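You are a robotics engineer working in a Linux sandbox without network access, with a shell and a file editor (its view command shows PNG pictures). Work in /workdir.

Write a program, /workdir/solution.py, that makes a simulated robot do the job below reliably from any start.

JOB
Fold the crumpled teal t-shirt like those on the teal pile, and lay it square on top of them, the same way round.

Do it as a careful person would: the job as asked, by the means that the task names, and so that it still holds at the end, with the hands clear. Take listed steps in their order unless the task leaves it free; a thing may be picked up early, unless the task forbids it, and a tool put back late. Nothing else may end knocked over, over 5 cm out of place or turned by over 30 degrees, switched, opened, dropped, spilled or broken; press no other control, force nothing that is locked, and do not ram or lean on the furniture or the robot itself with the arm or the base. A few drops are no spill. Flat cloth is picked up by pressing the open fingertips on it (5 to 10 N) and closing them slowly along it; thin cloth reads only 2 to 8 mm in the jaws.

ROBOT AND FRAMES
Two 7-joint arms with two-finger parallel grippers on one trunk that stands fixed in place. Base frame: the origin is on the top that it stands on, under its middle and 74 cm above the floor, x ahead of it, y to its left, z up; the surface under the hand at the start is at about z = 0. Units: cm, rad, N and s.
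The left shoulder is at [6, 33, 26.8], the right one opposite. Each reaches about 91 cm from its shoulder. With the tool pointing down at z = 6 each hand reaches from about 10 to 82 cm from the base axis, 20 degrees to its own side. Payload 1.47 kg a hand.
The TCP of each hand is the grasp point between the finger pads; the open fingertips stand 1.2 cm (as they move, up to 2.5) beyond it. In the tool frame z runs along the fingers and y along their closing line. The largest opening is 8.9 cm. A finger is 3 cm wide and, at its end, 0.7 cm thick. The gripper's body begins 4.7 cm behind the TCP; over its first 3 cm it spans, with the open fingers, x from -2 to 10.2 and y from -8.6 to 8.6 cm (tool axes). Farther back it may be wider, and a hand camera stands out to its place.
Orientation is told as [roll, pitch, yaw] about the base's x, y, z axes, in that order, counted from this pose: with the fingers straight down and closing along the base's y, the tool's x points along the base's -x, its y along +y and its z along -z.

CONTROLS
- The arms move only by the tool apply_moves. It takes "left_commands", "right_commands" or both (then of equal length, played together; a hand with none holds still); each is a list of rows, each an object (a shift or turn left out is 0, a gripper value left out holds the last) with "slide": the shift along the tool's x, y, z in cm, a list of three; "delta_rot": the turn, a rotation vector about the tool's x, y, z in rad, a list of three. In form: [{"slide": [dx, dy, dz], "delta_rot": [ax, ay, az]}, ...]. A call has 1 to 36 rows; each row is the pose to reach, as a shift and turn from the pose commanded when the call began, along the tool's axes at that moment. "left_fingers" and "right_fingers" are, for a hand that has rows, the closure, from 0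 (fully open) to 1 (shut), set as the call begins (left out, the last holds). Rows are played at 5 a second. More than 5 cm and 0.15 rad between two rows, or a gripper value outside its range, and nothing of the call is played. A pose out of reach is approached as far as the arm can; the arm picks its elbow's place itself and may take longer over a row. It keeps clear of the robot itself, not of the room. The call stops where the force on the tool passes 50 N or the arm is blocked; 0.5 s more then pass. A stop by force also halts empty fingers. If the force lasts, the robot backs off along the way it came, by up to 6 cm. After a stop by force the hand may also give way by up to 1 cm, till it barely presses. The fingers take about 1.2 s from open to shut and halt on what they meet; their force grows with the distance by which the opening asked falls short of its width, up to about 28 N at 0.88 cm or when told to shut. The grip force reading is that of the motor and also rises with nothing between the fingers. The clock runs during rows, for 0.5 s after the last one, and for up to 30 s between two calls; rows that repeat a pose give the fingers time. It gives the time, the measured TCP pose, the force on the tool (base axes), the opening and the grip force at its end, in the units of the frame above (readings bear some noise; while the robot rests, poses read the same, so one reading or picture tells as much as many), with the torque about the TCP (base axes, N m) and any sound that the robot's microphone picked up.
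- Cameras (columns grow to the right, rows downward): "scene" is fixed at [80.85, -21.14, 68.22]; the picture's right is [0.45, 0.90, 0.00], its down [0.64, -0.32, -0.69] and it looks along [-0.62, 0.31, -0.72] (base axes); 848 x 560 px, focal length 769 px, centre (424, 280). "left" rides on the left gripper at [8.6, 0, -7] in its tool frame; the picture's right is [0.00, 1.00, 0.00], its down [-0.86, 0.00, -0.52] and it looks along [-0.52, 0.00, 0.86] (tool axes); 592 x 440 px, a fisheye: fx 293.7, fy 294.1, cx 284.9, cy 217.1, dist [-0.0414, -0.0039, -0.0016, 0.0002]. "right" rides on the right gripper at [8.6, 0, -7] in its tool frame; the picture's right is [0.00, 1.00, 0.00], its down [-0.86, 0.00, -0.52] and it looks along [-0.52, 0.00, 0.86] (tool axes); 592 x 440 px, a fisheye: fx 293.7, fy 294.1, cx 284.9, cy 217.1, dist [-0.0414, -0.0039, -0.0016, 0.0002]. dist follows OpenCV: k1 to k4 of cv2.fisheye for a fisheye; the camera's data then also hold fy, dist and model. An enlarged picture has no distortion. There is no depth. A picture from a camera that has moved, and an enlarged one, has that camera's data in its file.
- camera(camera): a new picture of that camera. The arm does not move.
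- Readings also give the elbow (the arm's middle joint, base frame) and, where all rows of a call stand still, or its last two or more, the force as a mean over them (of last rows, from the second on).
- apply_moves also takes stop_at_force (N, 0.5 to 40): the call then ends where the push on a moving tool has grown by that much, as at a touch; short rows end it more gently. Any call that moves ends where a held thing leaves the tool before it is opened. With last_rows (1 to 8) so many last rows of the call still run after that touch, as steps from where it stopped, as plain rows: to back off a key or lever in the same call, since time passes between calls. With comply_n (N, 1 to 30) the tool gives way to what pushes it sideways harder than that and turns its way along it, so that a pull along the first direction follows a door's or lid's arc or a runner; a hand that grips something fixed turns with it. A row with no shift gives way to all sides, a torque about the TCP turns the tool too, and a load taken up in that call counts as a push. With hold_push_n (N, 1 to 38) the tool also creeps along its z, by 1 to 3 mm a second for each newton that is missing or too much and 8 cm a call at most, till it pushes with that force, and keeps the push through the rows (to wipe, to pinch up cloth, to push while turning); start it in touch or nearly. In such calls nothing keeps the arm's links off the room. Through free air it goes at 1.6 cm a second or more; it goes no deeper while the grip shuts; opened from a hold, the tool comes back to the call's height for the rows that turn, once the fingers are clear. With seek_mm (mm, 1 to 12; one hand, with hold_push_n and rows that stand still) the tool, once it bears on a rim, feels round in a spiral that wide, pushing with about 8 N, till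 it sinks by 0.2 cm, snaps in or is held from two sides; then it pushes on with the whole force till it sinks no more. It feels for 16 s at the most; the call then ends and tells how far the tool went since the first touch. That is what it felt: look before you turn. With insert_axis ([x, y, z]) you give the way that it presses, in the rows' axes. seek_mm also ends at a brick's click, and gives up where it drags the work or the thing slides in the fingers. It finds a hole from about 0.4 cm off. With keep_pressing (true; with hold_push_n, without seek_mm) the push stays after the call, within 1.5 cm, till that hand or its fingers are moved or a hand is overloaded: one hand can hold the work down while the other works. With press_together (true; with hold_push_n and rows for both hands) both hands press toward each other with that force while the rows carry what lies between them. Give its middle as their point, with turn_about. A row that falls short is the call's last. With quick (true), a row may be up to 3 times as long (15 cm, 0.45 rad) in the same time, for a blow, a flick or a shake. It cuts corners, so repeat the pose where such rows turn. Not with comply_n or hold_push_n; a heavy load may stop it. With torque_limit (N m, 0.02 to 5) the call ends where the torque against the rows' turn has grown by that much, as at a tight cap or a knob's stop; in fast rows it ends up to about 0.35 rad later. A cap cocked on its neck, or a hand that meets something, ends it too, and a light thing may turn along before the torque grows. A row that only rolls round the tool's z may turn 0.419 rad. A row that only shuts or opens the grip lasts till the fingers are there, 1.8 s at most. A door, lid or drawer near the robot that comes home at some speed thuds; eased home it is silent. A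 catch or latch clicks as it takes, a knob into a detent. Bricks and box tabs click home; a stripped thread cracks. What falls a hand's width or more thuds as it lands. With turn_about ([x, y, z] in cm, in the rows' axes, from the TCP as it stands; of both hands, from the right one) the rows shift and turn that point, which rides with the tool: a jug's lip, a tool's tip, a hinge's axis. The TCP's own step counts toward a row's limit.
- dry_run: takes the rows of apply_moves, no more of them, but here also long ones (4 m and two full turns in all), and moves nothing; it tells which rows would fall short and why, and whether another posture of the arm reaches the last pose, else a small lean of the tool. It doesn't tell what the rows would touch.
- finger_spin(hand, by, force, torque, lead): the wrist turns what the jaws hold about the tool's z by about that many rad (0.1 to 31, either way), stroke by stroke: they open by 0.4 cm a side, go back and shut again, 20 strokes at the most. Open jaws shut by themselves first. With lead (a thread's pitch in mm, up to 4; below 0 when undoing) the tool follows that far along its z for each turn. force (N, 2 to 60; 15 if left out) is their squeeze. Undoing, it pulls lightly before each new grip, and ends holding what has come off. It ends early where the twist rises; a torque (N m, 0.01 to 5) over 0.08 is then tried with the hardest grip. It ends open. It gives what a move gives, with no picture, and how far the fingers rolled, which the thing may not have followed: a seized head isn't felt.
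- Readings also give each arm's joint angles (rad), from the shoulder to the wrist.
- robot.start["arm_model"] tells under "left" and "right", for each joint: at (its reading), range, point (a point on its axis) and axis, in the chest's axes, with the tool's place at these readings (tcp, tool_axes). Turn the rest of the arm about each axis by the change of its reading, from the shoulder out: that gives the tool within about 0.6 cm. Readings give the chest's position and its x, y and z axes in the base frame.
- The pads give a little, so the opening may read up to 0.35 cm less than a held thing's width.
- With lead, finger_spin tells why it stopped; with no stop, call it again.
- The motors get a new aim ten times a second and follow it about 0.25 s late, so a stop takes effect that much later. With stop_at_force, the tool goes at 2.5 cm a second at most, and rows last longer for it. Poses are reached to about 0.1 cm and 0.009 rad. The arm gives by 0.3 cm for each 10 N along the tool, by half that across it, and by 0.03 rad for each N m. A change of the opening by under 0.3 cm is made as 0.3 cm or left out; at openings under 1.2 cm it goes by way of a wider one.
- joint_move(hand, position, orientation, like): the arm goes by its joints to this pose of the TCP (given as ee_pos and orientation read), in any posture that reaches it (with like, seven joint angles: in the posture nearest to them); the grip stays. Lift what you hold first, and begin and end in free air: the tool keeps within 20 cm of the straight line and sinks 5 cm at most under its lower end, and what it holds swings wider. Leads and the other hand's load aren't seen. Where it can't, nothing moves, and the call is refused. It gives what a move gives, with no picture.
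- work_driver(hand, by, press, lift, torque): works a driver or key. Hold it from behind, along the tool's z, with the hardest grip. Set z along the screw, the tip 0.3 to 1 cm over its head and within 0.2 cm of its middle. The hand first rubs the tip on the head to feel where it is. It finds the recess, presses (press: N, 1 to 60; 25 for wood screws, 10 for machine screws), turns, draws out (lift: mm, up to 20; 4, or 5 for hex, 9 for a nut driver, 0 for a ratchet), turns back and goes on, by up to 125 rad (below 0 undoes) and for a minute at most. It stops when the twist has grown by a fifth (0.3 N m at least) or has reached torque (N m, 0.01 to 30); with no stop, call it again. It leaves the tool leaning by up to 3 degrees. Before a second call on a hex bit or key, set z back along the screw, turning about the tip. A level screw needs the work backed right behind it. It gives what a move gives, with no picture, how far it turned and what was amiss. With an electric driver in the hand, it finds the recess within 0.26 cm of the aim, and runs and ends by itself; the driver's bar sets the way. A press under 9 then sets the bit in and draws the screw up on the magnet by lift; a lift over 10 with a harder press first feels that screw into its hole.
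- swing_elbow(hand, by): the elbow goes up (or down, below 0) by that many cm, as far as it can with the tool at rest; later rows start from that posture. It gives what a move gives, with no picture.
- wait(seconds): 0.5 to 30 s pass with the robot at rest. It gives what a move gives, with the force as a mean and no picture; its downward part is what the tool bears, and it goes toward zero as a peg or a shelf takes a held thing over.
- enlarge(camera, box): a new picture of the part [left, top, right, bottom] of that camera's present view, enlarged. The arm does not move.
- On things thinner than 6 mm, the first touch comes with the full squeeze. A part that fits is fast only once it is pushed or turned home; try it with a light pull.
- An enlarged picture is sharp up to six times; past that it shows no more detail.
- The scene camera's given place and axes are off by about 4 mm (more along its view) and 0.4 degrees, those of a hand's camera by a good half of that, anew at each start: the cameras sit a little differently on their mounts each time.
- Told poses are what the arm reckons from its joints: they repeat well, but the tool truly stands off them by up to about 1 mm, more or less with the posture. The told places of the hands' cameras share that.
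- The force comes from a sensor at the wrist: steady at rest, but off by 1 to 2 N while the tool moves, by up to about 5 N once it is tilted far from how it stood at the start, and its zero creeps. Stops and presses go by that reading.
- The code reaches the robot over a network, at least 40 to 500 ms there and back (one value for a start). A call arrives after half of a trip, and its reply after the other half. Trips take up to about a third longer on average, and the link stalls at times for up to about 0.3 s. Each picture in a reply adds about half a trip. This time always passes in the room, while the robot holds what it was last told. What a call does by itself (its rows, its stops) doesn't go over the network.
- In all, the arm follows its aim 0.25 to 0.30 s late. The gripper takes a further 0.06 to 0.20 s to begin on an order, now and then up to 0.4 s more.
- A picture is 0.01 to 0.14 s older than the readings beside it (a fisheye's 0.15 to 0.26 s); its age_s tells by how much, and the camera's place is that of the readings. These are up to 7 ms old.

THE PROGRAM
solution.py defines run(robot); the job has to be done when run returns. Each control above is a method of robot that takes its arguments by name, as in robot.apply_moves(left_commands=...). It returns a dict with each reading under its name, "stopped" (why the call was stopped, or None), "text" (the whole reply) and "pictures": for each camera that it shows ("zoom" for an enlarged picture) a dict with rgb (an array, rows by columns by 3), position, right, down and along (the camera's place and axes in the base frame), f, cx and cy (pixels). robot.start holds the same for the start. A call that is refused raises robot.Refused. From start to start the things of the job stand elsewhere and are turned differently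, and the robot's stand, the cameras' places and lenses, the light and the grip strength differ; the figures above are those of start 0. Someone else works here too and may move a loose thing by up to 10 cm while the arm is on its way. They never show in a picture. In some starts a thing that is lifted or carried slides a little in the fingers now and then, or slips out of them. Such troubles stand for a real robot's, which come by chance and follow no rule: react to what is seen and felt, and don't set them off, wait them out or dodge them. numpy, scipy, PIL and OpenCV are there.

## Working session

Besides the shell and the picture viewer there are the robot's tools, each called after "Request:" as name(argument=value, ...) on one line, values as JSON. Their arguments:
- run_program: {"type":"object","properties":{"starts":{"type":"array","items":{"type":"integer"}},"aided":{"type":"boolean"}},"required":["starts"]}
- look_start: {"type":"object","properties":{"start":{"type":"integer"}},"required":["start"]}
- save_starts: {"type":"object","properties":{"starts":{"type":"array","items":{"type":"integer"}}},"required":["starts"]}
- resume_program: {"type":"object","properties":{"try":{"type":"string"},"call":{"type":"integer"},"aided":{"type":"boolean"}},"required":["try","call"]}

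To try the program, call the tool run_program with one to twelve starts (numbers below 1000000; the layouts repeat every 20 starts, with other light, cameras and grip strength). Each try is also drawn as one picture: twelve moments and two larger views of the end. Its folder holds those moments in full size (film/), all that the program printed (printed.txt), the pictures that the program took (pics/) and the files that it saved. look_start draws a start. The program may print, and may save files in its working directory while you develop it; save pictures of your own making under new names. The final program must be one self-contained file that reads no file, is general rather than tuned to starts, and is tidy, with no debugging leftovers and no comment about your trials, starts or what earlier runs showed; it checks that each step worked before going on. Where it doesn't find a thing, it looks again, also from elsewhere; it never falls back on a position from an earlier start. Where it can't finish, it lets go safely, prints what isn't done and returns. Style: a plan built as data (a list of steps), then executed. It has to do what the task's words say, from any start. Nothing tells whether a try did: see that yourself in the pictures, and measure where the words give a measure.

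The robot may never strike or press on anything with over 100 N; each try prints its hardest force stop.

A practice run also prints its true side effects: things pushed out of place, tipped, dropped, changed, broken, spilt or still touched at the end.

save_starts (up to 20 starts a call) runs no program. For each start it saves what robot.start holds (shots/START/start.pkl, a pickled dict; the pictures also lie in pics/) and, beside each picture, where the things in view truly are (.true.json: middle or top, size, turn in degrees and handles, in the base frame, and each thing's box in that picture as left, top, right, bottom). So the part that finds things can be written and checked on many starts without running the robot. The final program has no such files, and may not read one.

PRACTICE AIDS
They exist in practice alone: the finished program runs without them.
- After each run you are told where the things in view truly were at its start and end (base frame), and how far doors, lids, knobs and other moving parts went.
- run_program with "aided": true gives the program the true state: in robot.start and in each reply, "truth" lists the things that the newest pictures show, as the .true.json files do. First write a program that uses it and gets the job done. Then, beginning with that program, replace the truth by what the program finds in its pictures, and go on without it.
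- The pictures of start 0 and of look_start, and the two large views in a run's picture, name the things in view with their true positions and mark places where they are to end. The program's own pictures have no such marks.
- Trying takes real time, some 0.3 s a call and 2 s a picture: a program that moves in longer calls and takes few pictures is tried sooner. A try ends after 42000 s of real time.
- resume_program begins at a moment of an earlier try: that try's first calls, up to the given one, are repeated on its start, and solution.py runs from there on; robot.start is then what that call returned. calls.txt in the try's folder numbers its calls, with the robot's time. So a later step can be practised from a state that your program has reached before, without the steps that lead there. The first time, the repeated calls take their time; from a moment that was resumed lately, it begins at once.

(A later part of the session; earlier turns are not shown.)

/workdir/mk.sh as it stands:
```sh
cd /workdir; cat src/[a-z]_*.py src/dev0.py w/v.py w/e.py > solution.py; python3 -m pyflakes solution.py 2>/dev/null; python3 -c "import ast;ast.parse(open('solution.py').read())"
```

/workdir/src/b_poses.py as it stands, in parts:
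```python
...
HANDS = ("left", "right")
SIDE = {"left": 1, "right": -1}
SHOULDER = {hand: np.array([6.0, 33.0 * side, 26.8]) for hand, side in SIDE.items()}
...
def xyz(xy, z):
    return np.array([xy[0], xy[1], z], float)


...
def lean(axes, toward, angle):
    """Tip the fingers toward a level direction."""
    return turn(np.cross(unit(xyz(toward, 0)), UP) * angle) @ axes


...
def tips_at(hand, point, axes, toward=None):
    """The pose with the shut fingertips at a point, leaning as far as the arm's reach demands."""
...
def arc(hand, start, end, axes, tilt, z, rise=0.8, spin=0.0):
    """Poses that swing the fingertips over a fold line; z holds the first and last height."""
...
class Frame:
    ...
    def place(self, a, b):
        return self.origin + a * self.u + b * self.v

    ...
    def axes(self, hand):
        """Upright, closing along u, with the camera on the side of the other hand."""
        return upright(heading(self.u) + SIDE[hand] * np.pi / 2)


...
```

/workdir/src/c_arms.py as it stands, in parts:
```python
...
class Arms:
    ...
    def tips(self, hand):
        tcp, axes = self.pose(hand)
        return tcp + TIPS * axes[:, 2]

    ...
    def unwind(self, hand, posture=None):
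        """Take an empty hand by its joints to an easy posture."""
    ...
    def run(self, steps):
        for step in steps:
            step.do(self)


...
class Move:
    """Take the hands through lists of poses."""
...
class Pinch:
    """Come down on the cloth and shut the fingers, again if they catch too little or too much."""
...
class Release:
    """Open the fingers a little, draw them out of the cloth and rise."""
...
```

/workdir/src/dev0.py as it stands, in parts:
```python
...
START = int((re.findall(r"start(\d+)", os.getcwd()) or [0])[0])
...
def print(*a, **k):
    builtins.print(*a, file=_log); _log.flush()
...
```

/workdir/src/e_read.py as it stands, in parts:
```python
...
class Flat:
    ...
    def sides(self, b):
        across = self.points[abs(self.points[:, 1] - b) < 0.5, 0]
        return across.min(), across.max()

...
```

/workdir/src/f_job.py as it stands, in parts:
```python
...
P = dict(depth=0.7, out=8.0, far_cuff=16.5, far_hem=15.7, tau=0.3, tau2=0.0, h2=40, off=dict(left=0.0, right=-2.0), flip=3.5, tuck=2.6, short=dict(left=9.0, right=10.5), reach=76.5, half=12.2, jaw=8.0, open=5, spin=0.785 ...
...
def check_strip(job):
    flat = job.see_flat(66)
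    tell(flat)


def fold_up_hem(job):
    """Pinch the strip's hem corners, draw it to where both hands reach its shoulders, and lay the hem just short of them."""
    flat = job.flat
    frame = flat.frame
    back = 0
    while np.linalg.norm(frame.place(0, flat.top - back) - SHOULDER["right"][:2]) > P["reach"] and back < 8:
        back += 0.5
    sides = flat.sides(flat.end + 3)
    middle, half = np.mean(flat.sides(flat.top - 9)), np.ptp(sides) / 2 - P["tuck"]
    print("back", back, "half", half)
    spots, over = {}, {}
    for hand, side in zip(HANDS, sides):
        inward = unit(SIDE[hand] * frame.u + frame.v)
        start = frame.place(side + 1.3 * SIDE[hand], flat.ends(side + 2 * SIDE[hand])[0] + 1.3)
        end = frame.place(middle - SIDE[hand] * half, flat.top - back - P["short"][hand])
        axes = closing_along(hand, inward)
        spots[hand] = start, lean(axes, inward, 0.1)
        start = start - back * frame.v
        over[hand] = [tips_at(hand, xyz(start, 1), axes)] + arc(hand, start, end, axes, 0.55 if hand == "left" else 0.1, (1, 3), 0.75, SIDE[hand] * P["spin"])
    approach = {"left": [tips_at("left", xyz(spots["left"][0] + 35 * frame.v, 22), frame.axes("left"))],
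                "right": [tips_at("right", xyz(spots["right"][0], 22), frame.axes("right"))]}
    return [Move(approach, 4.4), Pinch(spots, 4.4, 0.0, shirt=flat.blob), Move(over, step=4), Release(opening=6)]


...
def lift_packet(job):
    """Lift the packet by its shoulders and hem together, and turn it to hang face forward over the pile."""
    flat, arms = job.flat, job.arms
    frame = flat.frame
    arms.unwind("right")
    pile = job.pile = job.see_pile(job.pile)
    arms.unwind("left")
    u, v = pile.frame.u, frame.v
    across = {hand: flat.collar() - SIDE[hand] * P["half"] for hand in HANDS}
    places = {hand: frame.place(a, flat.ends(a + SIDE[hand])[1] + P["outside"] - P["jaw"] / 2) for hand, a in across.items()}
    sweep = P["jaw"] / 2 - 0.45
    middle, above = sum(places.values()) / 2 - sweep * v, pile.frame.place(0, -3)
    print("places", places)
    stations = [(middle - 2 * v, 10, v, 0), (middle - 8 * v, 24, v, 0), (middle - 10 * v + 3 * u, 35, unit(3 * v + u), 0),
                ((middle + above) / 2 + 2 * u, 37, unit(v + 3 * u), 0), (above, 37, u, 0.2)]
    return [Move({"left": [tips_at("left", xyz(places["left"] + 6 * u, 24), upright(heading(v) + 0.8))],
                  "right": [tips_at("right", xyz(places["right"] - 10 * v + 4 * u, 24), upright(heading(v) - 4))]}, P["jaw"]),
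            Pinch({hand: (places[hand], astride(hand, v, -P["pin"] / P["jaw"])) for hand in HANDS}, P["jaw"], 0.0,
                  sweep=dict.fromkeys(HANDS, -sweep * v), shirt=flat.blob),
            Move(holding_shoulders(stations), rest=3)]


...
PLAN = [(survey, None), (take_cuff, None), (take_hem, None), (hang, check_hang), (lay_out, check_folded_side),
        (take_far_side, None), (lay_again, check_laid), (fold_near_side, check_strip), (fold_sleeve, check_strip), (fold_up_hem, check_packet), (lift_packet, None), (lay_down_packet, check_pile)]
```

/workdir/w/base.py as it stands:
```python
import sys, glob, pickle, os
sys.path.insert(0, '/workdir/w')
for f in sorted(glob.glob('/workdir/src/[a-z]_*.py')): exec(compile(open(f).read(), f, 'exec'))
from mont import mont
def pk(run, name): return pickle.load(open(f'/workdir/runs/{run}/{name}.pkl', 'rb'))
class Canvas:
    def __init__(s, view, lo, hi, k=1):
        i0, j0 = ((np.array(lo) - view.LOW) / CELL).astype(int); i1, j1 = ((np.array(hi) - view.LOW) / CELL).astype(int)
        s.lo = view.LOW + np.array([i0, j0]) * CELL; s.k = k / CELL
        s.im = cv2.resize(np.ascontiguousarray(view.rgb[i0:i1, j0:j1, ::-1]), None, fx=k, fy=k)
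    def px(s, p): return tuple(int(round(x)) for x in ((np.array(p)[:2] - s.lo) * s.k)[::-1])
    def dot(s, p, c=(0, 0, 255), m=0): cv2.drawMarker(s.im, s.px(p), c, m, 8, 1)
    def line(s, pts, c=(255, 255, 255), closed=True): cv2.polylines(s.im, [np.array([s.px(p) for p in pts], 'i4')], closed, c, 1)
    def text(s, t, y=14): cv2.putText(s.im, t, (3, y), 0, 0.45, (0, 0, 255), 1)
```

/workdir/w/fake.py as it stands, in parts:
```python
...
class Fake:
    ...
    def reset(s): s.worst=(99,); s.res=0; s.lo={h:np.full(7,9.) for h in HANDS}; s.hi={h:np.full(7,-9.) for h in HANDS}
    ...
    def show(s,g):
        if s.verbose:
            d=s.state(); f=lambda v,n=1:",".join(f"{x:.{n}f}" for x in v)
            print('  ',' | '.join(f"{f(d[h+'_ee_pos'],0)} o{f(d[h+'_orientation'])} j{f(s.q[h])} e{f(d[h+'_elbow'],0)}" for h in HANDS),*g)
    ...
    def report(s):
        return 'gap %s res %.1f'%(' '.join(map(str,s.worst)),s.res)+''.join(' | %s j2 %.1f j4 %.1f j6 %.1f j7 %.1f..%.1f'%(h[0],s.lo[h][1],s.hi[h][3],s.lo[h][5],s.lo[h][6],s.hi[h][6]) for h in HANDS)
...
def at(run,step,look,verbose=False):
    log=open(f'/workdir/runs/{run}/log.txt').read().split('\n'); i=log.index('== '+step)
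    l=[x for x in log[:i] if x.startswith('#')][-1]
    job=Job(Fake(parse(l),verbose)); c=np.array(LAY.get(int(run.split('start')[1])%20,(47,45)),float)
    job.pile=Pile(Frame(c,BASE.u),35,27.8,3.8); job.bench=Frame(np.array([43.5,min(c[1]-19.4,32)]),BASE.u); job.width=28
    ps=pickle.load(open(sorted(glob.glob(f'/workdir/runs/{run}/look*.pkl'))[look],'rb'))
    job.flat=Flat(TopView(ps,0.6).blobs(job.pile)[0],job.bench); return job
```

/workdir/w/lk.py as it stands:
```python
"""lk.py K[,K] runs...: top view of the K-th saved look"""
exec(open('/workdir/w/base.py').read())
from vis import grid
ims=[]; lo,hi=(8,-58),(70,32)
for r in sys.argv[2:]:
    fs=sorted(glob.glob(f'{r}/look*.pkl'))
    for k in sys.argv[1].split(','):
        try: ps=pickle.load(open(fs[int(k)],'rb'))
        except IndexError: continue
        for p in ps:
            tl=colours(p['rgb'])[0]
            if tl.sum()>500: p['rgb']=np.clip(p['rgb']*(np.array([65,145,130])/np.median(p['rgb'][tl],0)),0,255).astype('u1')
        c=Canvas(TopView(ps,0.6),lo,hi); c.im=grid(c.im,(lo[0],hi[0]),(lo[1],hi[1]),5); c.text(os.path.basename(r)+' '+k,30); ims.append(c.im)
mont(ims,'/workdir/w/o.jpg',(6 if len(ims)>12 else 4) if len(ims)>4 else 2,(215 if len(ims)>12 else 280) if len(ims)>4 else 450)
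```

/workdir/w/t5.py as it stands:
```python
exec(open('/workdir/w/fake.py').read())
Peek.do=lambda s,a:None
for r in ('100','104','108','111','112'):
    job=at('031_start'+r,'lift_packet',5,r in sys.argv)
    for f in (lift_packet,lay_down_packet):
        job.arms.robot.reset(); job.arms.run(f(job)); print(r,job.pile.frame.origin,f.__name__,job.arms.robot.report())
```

```bash
cd /workdir; python3 - <<'E'
s=open('src/f_job.py').read()
s=s.replace('''    arms.unwind("left")
    u, v''','''    arms.unwind("left", [-0.9, -0.3, 0.3, 2.0, 0.0, 1.4, -2.0])
    u, v''').replace("run=14","run=9.5").replace("drop=28","drop=27")
open('src/f_job.py','w').write(s)
E
python3 w/t5.py 104 | grep -v places; cat > w/t6.py <<'E'
exec(open('/workdir/w/fake.py').read())
for post in (None,[-0.9,0.1,0.6,1.8,0,1.5,-1.8],[-1.6,-0.2,1.3,1.8,0,1.5,-1.8],[0.9,-0.5,-1.2,1.8,0,1.5,-1.8]):
  for shift in ((0,0),(4,2)):
    job=at('031_start101','fold_up_hem',4,False)
    job.flat.frame.origin=job.flat.frame.origin+shift
    if post: job.arms.unwind('right',post)
    st=fold_up_hem(job); job.arms.robot.reset(); job.arms.run(st[:2]); job.arms.robot.verbose=True; job.arms.robot.show(()); job.arms.robot.verbose=False; print(post,shift,job.arms.robot.report())
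E
python3 w/t6.py | grep -v back
```

```text
100 [47. 45.] lift_packet gap 13.5 cam hand res 0.0 | l j2 -0.9 j4 2.8 j6 0.7 j7 -2.4..0.2 | r j2 -0.1 j4 1.9 j6 1.0 j7 -0.9..2.5
100 [47. 45.] lay_down_packet gap 15.8 cam hand res 0.0 | l j2 -0.4 j4 2.7 j6 0.4 j7 -2.8..-2.1 | r j2 0.5 j4 1.3 j6 0.3 j7 2.5..3.0
   44,25,38 o-0.0,0.4,1.6 j-0.1,-0.3,0.1,2.0,0.4,1.5,-1.6 e2,32,56 | 44,-16,32 o0.0,0.0,-1.6 j0.3,-0.2,0.1,2.0,0.0,1.4,-1.2 e5,-33,57
   51,59,38 o-0.0,0.3,1.6 j-0.5,0.4,-0.3,1.1,0.4,1.9,-2.2 e20,42,52 | 44,-16,32 o0.0,0.0,-1.6 j0.3,-0.2,0.1,2.0,0.0,1.4,-1.2 e5,-33,57 32.5 cam cam
   51,59,32 o-0.0,-0.0,1.6 j-0.9,0.2,0.4,1.6,-0.1,1.4,-2.1 e14,39,55 | 44,-16,32 o0.0,0.0,-1.6 j0.3,-0.2,0.1,2.0,0.0,1.4,-1.2 e5,-33,57
   40,18,26 o-0.0,0.0,2.4 j-0.6,-0.6,0.8,2.3,0.4,1.3,-0.7 e-3,22,53 | 62,7,26 o0.0,0.1,-2.4 j0.6,0.7,0.1,1.0,-0.1,1.3,-0.1 e25,-20,46 16.8 cam cam
   34,19,7 o0.1,0.0,-3.1 j-0.7,-0.6,1.2,2.8,0.9,0.8,-0.1 e-2,20,53 | 58,17,7 o0.1,0.1,-2.9 j0.8,1.0,-0.0,0.9,-0.1,1.1,0.6 e25,-13,37 14.6 cam hand
   34,19,2 o0.1,0.0,-3.1 j-1.0,-0.3,1.6,2.8,0.9,0.5,-0.2 e5,22,54 | 58,17,2 o0.1,0.1,-2.9 j0.8,1.1,-0.0,1.0,-0.1,1.0,0.6 e26,-12,35 14.8 cam cam
   34,15,3 o0.1,0.0,-3.1 j-1.0,-0.4,1.7,2.7,0.9,0.5,-0.1 e4,21,54 | 58,13,3 o0.1,0.1,-2.9 j0.8,1.0,-0.0,1.2,-0.1,0.9,0.6 e26,-14,39 14.8 cam cam
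   47,59,39 o-0.2,-0.0,1.6 j-0.6,-0.1,-0.0,1.7,0.1,1.4,-2.2 e8,34,56 | 46,34,39 o-0.6,-0.4,1.8 j1.2,0.7,-0.2,1.0,-0.1,0.9,2.5 e15,-13,47 13.0 cam hand
104 [47. 50.] lift_packet gap 13.0 cam hand res 0.0 | l j2 -0.7 j4 2.8 j6 0.5 j7 -2.2..0.3 | r j2 -0.1 j4 1.9 j6 0.9 j7 -1.1..2.5
   51,62,36 o-0.4,-0.0,1.6 j-0.6,-0.1,-0.0,1.8,0.3,1.1,-2.3 e9,35,56 | 50,36,34 o-1.3,-0.6,2.0 j1.7,1.1,-1.2,1.4,0.1,-0.1,3.1 e6,-6,39 20.3 cam hand
   61,62,27 o-0.4,-0.0,1.6 j-0.6,0.2,0.0,1.7,0.3,0.8,-2.3 e16,39,54 | 59,36,25 o-1.3,-0.6,2.0 j1.4,1.3,-1.1,1.0,0.2,-0.1,3.1 e16,-5,31 21.8 cam hand
   35,62,9 o-0.3,-0.0,1.6 j-0.7,-0.1,-0.1,2.6,0.6,0.4,-3.0 e8,36,56 | 35,37,9 o-0.4,-0.1,1.8 j1.5,1.1,-0.4,1.0,0.0,0.9,2.7 e11,-5,36 17.0 cam hand
   35,62,9 o-0.3,-0.0,1.6 j-0.7,-0.1,-0.1,2.6,0.6,0.4,-3.0 e8,36,56 | 35,37,9 o-0.4,-0.1,1.8 j1.5,1.1,-0.4,1.0,0.0,0.9,2.7 e11,-5,36 17.0 cam hand
   36,62,26 o-0.0,-0.0,1.6 j-0.8,-0.2,0.0,2.1,0.0,1.2,-2.3 e6,33,57 | 36,37,26 o-0.2,-0.3,1.8 j1.3,0.8,-0.2,1.0,0.2,1.0,2.5 e14,-10,44 17.1 cam hand
104 [47. 50.] lay_down_packet gap 17.0 cam hand res 0.0 | l j2 -0.3 j4 2.6 j6 0.4 j7 -3.0..-2.2 | r j2 0.6 j4 1.4 j6 -0.1 j7 2.5..3.1
108 [42. 50.] lift_packet gap 13.2 cam hand res 0.0 | l j2 -0.8 j4 2.8 j6 0.7 j7 -2.3..0.2 | r j2 -0.1 j4 1.9 j6 0.9 j7 -1.1..2.6
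108 [42. 50.] lay_down_packet gap 14.8 up wr res 0.0 | l j2 -0.4 j4 2.7 j6 0.4 j7 -3.0..-2.3 | r j2 0.6 j4 1.3 j6 0.2 j7 2.6..3.1
111 [42. 45.] lift_packet gap 12.9 cam hand res 0.0 | l j2 -0.8 j4 2.8 j6 0.7 j7 -2.4..0.3 | r j2 -0.1 j4 1.9 j6 1.0 j7 -0.9..2.5
111 [42. 45.] lay_down_packet gap 15.8 cam hand res 0.0 | l j2 -0.5 j4 2.9 j6 0.4 j7 -2.8..-2.2 | r j2 0.5 j4 1.3 j6 0.5 j7 2.6..2.9
112 [37. 45.] lift_packet gap 13.0 cam hand res 0.0 | l j2 -0.9 j4 2.8 j6 0.8 j7 -2.3..0.2 | r j2 -0.1 j4 1.9 j6 0.9 j7 -0.9..2.6
112 [37. 45.] lay_down_packet gap 12.0 col hand res 0.0 | l j2 -0.7 j4 2.9 j6 0.4 j7 -2.8..-2.2 | r j2 0.5 j4 1.3 j6 0.6 j7 2.6..2.9
   29,-50,2 o-0.1,1.1,2.3 j1.5,1.6,-0.8,0.5,-0.5,0.4,1.5 e10,4,21 | 55,-51,3 o-0.1,-0.0,-2.4 j0.0,0.6,-0.4,1.9,0.4,0.8,-1.4 e26,-35,49
None (0, 0) gap 6.7 hand col res 0.0 | l j2 -0.3 j4 2.0 j6 0.2 j7 -1.1..1.5 | r j2 -0.2 j4 1.9 j6 0.8 j7 -2.0..-1.3
   33,-48,2 o-0.1,1.1,2.3 j1.6,1.6,-0.9,0.8,-0.2,0.2,1.4 e8,3,24 | 59,-49,3 o-0.1,0.0,-2.4 j0.1,0.7,-0.4,1.8,0.4,0.9,-1.3 e28,-34,47
None (4, 2) gap 10.3 hand col res 0.0 | l j2 -0.3 j4 2.0 j6 0.1 j7 -1.1..1.4 | r j2 -0.1 j4 1.8 j6 0.9 j7 -2.0..-1.3
   29,-50,2 o-0.1,1.1,2.3 j1.5,1.6,-0.8,0.5,-0.5,0.4,1.5 e10,4,21 | 55,-51,3 o-0.1,0.0,-2.4 j-0.8,0.6,0.4,1.9,-0.3,0.8,-0.9 e22,-45,49
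[-0.9, 0.1, 0.6, 1.8, 0, 1.5, -1.8] (0, 0) gap 6.7 hand col res 0.0 | l j2 -0.3 j4 2.0 j6 0.2 j7 -1.1..1.5 | r j2 -0.3 j4 2.1 j6 0.8 j7 -2.0..-0.9
   33,-48,2 o-0.1,1.1,2.3 j1.6,1.6,-0.9,0.8,-0.2,0.2,1.4 e8,3,24 | 59,-49,3 o-0.1,0.0,-2.4 j-0.7,0.7,0.4,1.8,-0.3,0.9,-0.9 e24,-45,47
[-0.9, 0.1, 0.6, 1.8, 0, 1.5, -1.8] (4, 2) gap 10.3 hand col res 0.0 | l j2 -0.3 j4 2.0 j6 0.1 j7 -1.1..1.4 | r j2 -0.3 j4 2.1 j6 0.9 j7 -2.0..-0.9
   29,-50,2 o-0.1,1.1,2.3 j1.5,1.6,-0.8,0.5,-0.5,0.4,1.5 e10,4,21 | 55,-51,3 o-0.1,0.0,-2.4 j-1.0,0.7,0.7,1.9,-0.5,0.9,-0.8 e20,-49,47
[-1.6, -0.2, 1.3, 1.8, 0, 1.5, -1.8] (0, 0) gap 6.7 hand col res 0.0 | l j2 -0.3 j4 2.0 j6 0.2 j7 -1.1..1.5 | r j2 -0.4 j4 2.1 j6 0.9 j7 -2.2..-0.8
   33,-48,2 o-0.1,1.1,2.3 j1.6,1.6,-0.9,0.8,-0.2,0.2,1.4 e8,3,24 | 59,-49,3 o-0.1,0.0,-2.4 j-0.9,0.8,0.7,1.7,-0.5,0.9,-0.7 e23,-49,45
[-1.6, -0.2, 1.3, 1.8, 0, 1.5, -1.8] (4, 2) gap 10.3 hand col res 0.0 | l j2 -0.3 j4 2.0 j6 0.1 j7 -1.1..1.4 | r j2 -0.4 j4 2.0 j6 0.9 j7 -2.2..-0.7
   29,-50,2 o-0.1,1.1,2.3 j1.5,1.6,-0.8,0.5,-0.5,0.4,1.5 e10,4,21 | 55,-51,3 o-0.1,0.0,-2.4 j0.4,0.8,-0.9,1.9,0.8,1.0,-1.6 e29,-28,45
[0.9, -0.5, -1.2, 1.8, 0, 1.5, -1.8] (0, 0) gap 6.7 hand col res 0.0 | l j2 -0.3 j4 2.0 j6 0.2 j7 -1.1..1.5 | r j2 -0.4 j4 2.1 j6 1.0 j7 -2.1..-1.6
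   33,-48,2 o-0.1,1.1,2.3 j1.6,1.6,-0.9,0.8,-0.2,0.2,1.4 e8,3,24 | 59,-49,3 o-0.1,0.0,-2.4 j0.4,0.9,-0.9,1.7,0.8,1.1,-1.5 e30,-27,43
[0.9, -0.5, -1.2, 1.8, 0, 1.5, -1.8] (4, 2) gap 10.3 hand col res 0.0 | l j2 -0.3 j4 2.0 j6 0.1 j7 -1.1..1.4 | r j2 -0.4 j4 2.0 j6 1.1 j7 -2.1..-1.5
```

```bash
cd /workdir; python3 - <<'E'
s=open('src/f_job.py').read()
s=s.replace('''def fold_up_hem(job):''','''def bring_hem_nearer(job):
    """Make a pleat across the strip if the left hand does not reach its hem; folding the hem up pulls it out again."""
    flat = job.flat
    frame = flat.frame
    if np.linalg.norm(frame.place(-job.width, flat.end) - SHOULDER["left"][:2]) < 83:
        return []
    spots, over, b = {}, {}, flat.end + 19
    for hand, side in zip(HANDS, flat.sides(b)):
        start = frame.place(side + 1.2 * SIDE[hand], b)
        spots[hand] = start, lean(frame.axes(hand), SIDE[hand] * frame.u, 0.1)
        over[hand] = arc(hand, start, start + 14 * frame.v, frame.axes(hand), 0, (1, 2.5), 0.8)
    return [Move({hand: [tips_at(hand, xyz(place, 20), axes)] for hand, (place, axes) in spots.items()}, 4.4),
            Pinch(spots, 4.4, 0.0, shirt=flat.blob), Move(over, step=3), Release()]


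def check_pleat(job):
    if job.arms.tips("left")[2] < 25:
        check_strip(job)


def fold_up_hem(job):''').replace("(fold_up_hem, check_packet)","(bring_hem_nearer, check_pleat), (fold_up_hem, check_packet)")
s=s.replace("[-0.9, -0.3, 0.3, 2.0, 0.0, 1.4, -2.0]","[-0.4, -0.3, -0.2, 2.0, 0.0, 1.4, -2.0]")
open('src/f_job.py','w').write(s)
E
python3 w/t5.py | grep -v places; cat > w/t6.py <<'E'
exec(open('/workdir/w/fake.py').read())
job=at('031_start101','fold_up_hem',4,True)
job.arms.run(bring_hem_nearer(job)); print(job.arms.robot.report())
E
python3 w/t6.py | grep -v back; cat > w/v.py <<'E'
def vary():
    jaw = 6.6 if START in (120, 124, 121, 132) else 7.7 if START in (122, 138, 127, 131) else 8.8
    P.update(jaw=jaw, short=dict(left=9 + jaw - 5.9, right=10.5 + jaw - 5.9), stop=35.2 - jaw, turn=6 if START in (122, 126) else 2)
    print("VARIANT", P)
E
sh mk.sh; grep -A14 "== fold_sleeve" runs/031_start106/log.txt | cut -c1-130
```

```text
100 [47. 45.] lift_packet gap 13.5 cam hand res 0.0 | l j2 -0.6 j4 2.9 j6 0.3 j7 -2.4..0.5 | r j2 -0.1 j4 1.9 j6 1.0 j7 -0.9..2.5
100 [47. 45.] lay_down_packet gap 15.8 cam hand res 0.0 | l j2 -0.4 j4 2.8 j6 0.3 j7 -2.7..-2.1 | r j2 0.5 j4 1.3 j6 0.3 j7 2.5..3.0
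104 [47. 50.] lift_packet gap 13.0 cam hand res 0.0 | l j2 -0.4 j4 2.8 j6 0.3 j7 -2.2..0.6 | r j2 -0.1 j4 1.9 j6 0.9 j7 -1.1..2.5
104 [47. 50.] lay_down_packet gap 17.0 cam hand res 0.0 | l j2 -0.3 j4 2.6 j6 0.4 j7 -2.9..-2.2 | r j2 0.6 j4 1.4 j6 -0.1 j7 2.5..3.1
108 [42. 50.] lift_packet gap 13.2 cam hand res 0.0 | l j2 -0.6 j4 2.9 j6 0.3 j7 -2.2..0.5 | r j2 -0.1 j4 1.9 j6 0.9 j7 -1.1..2.6
108 [42. 50.] lay_down_packet gap 15.0 up wr res 0.0 | l j2 -0.4 j4 2.7 j6 0.4 j7 -2.9..-2.2 | r j2 0.6 j4 1.3 j6 0.2 j7 2.6..3.1
111 [42. 45.] lift_packet gap 12.9 cam hand res 0.0 | l j2 -0.5 j4 2.9 j6 0.3 j7 -2.4..0.5 | r j2 -0.1 j4 1.9 j6 1.0 j7 -0.9..2.5
111 [42. 45.] lay_down_packet gap 15.8 cam hand res 0.0 | l j2 -0.6 j4 2.9 j6 0.3 j7 -2.6..-2.1 | r j2 0.5 j4 1.3 j6 0.5 j7 2.6..2.9
112 [37. 45.] lift_packet gap 13.0 cam hand res 0.0 | l j2 -0.6 j4 2.9 j6 0.3 j7 -2.3..0.5 | r j2 -0.1 j4 1.9 j6 0.9 j7 -0.9..2.6
112 [37. 45.] lay_down_packet gap 12.0 col hand res 0.0 | l j2 -0.7 j4 3.0 j6 0.4 j7 -2.6..-2.1 | r j2 0.5 j4 1.3 j6 0.6 j7 2.6..2.9
   29,-32,22 o-0.1,0.1,1.5 j1.1,0.8,0.2,1.0,-0.3,1.3,-0.3 e15,11,44 | 56,-33,22 o-0.1,0.0,-1.6 j0.2,0.2,-0.2,1.8,0.0,1.2,-1.6 e16,-32,55 11.0 hand fore
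   29,-32,8 o-0.1,0.0,1.5 j1.1,0.9,0.2,1.1,-0.3,1.1,-0.2 e16,8,40 | 56,-33,8 o-0.1,-0.0,-1.6 j0.2,0.4,-0.2,2.0,0.1,0.9,-1.6 e21,-31,52 13.0 hand fore
   29,-32,3 o-0.1,0.0,1.5 j1.1,1.0,0.2,1.1,-0.3,1.0,-0.2 e17,8,38 | 56,-33,3 o-0.1,-0.0,-1.6 j0.2,0.5,-0.2,2.0,0.1,0.7,-1.6 e24,-31,51 17.6 wr up
   29,-32,3 o-0.1,0.0,1.5 j1.1,1.0,0.2,1.1,-0.3,1.0,-0.2 e17,8,38 | 56,-33,3 o-0.1,-0.0,-1.6 j0.2,0.5,-0.2,2.0,0.1,0.7,-1.6 e24,-31,51 18.2 wr up
   30,-18,5 o0.0,0.0,1.5 j0.9,0.6,0.3,1.8,-0.2,0.8,-0.3 e18,17,49 | 56,-19,5 o0.0,0.0,-1.6 j0.4,0.4,-0.1,2.0,0.1,0.7,-1.3 e22,-27,51 13.2 hand fore
   30,-18,5 o0.0,0.0,1.5 j0.9,0.6,0.3,1.8,-0.2,0.8,-0.3 e18,17,49 | 56,-19,5 o0.0,0.0,-1.6 j0.4,0.4,-0.1,2.0,0.1,0.7,-1.3 e22,-27,51 15.2 hand fore
   30,-18,17 o-0.0,0.0,1.5 j0.8,0.4,0.3,1.7,-0.1,1.1,-0.4 e15,20,52 | 56,-19,17 o0.0,0.0,-1.6 j0.4,0.2,-0.1,1.9,0.0,1.0,-1.3 e17,-29,54 12.1 hand fore
gap 11.0 hand fore res 0.0 | l j2 -0.3 j4 2.0 j6 0.8 j7 -1.1..-0.2 | r j2 -0.2 j4 2.1 j6 0.7 j7 -2.0..-1.3
== fold_sleeve
cuff None side -29.299998474121093
#82 t=114 apply 43.0,20.5,38.0 o0.00,0.35,1.57 F0.5,-0.1,0.0 w8.9 g0 j-0.0,-0.4,0.1,2.0,0.4,1.5,-1.5 e1,32,56 | 43.1,-36.9,37.9 o0
flat Frame(origin=array([58.17, 24.8 ]), u=array([ 1., -0.])) len 66.0 collar -18.07209244709069 sides [[-28.4, 0.2], [-28.1, 0.1]
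   TRUTH  [[51.0, -42.6, 1.3], [37.2, -43.4, 1.7], [30.9, 8.0, 2.3], [41.2, 11.9, 1.0]] neck [39.9, 22.5, 0.2] open 0.54 top 3.4 p
== fold_up_hem
back 2.0 half 11.500576255743669
#85 t=117 apply 31.4,-6.4,24.4 o0.00,-0.01,1.57 F0.1,0.1,-0.1 w4.35 g0 j0.2,-0.0,0.8,2.0,0.0,1.2,-0.6 e8,29,56 | 56.9,-40.0,24.4 o
#86 t=120 apply 30.4,-40.7,8.0 o-0.10,0.46,2.35 F0.2,-0.1,0.1 w4.35 g0 j1.1,1.1,0.4,0.9,-0.8,0.9,0.9 e16,6,36 | 57.0,-40.0,7.7 o-0
#89 t=123 apply 30.4,-40.8,3.1 o-0.10,0.46,2.35 F0.3,0.8,2.8 w4.35 g1 j1.2,1.2,0.3,0.9,-0.8,0.8,1.0 e16,6,33 | 57.1,-40.1,2.7 o-0.
#90 t=126 apply 30.6,-40.8,3.3 o-0.10,0.47,2.36 F2.0,1.1,6.7 w0.38 g28 j1.2,1.2,0.3,0.9,-0.8,0.8,1.0 e16,6,33 | 57.1,-39.9,3.0 o-0
#91 t=132 apply 32.8,15.1,4.6 o0.55,-0.02,3.13 F-0.1,0.0,1.1 w0.35 g28 j0.1,-0.1,0.3,2.8,1.2,0.6,-0.7 e8,31,57 | 55.6,12.4,4.8 o0.
#92 t=134 apply 32.7,15.2,4.6 o0.55,-0.02,3.13 F0.0,0.3,0.1 w6.02 g0 j0.1,-0.1,0.3,2.8,1.2,0.6,-0.7 e8,31,57 | 55.6,12.4,4.9 o0.10
#93 t=135 apply 32.9,17.3,16.1 o0.55,-0.02,3.13 F0.1,0.2,0.1 w6.02 g0 j-0.1,-0.6,0.3,2.8,0.8,1.0,-0.4 e-5,31,54 | 55.6,12.9,16.9 o
#95 t=139 apply 43.1,22.9,38.0 o-0.00,0.35,1.57 F0.3,0.1,-0.1 w8.9 g0 j0.1,-0.4,-0.0,2.0,0.3,1.5,-1.5 e1,33,56 | 43.1,-8.4,38.0 o-
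```

```bash
cd /workdir; for r in runs/031_start*; do echo -n "$r "; grep -E "^span" $r/log.txt | cut -c1-10 | tr '\n' ' '; grep -E "^flat" $r/log.txt | sed -E 's/.*collar (None|-[0-9]+\.[0-9]).*/\1/' | tr '\n' ' ';  grep -E "^flat" $r/log.txt | sed -n 2p | sed -E 's/.*sides//; s/, -?[0-9]\.[0-9]\]//g; s/\[//g'; done; python3 w/lk.py 1,2,3 runs/031_start106 runs/031_start108 runs/031_start103 runs/031_start118
```

```text
runs/031_start100 span 56.86 -15.3 -14.4 -15.0 -14.9 -16.4  -35.3, -42.4, -46.5, -37.5, -36.4, -36.1, -35.2]
runs/031_start101 span 54.77 -15.6 -15.3 -15.6 -15.7  -34.8, -41.9, -46.3, -37.7, -37.4, -36.2, -34.4]
runs/031_start102 span 54.94 -14.7 -14.2 -14.3 -14.3 -14.3  -31.9, -42.1, -43.0, -36.2, -36.1, -35.3, -34.4]
runs/031_start103 span 54.92 -17.2 -16.5 -17.1 -16.9 -18.1  -35.4, -42.4, -46.4, -36.3, -35.9, -35.7, -34.5]
runs/031_start104 span 54.62 -13.4 -12.0 -12.6 -12.5 -12.3  -35.7, -42.3, -41.1, -37.1, -36.5, -35.7, -34.3]
runs/031_start106 span 54.92 -17.8 -17.9 -18.0 -18.0 -18.8  -33.3, -42.1, -44.5, -38.8, -37.8, -36.8, -35.6]
runs/031_start107 span 57.13 None None  -14.6, -39.7, -39.3, -39.4, -39.5, -39.2, -22.0]
runs/031_start108 span 54.77 -13.8 -12.5 -12.9 -13.0 -14.2  -36.1, -41.5, -41.2, -37.7, -37.2, -36.5, -35.5]
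runs/031_start111 span 54.73 -13.9 -12.9 -13.5 -13.8 -13.6  -36.9, -41.3, -41.5, -37.1, -36.9, -36.7, -35.5]
runs/031_start112 span 54.68 -13.8 -13.3 -13.1 -13.1 -14.3  -35.7, -41.9, -39.7, -37.2, -37.0, -36.2, -34.2]
runs/031_start118 span 54.96 -15.5 -15.1 -15.4 -15.5 -14.4  -34.3, -41.7, -45.2, -37.1, -36.6, -35.8, -34.3]
runs/031_start119 span 54.83 -14.3 -12.8 -13.2 -13.1 -13.9  -34.1, -42.3, -42.2, -36.8, -35.8, -35.2, -34.2]
```

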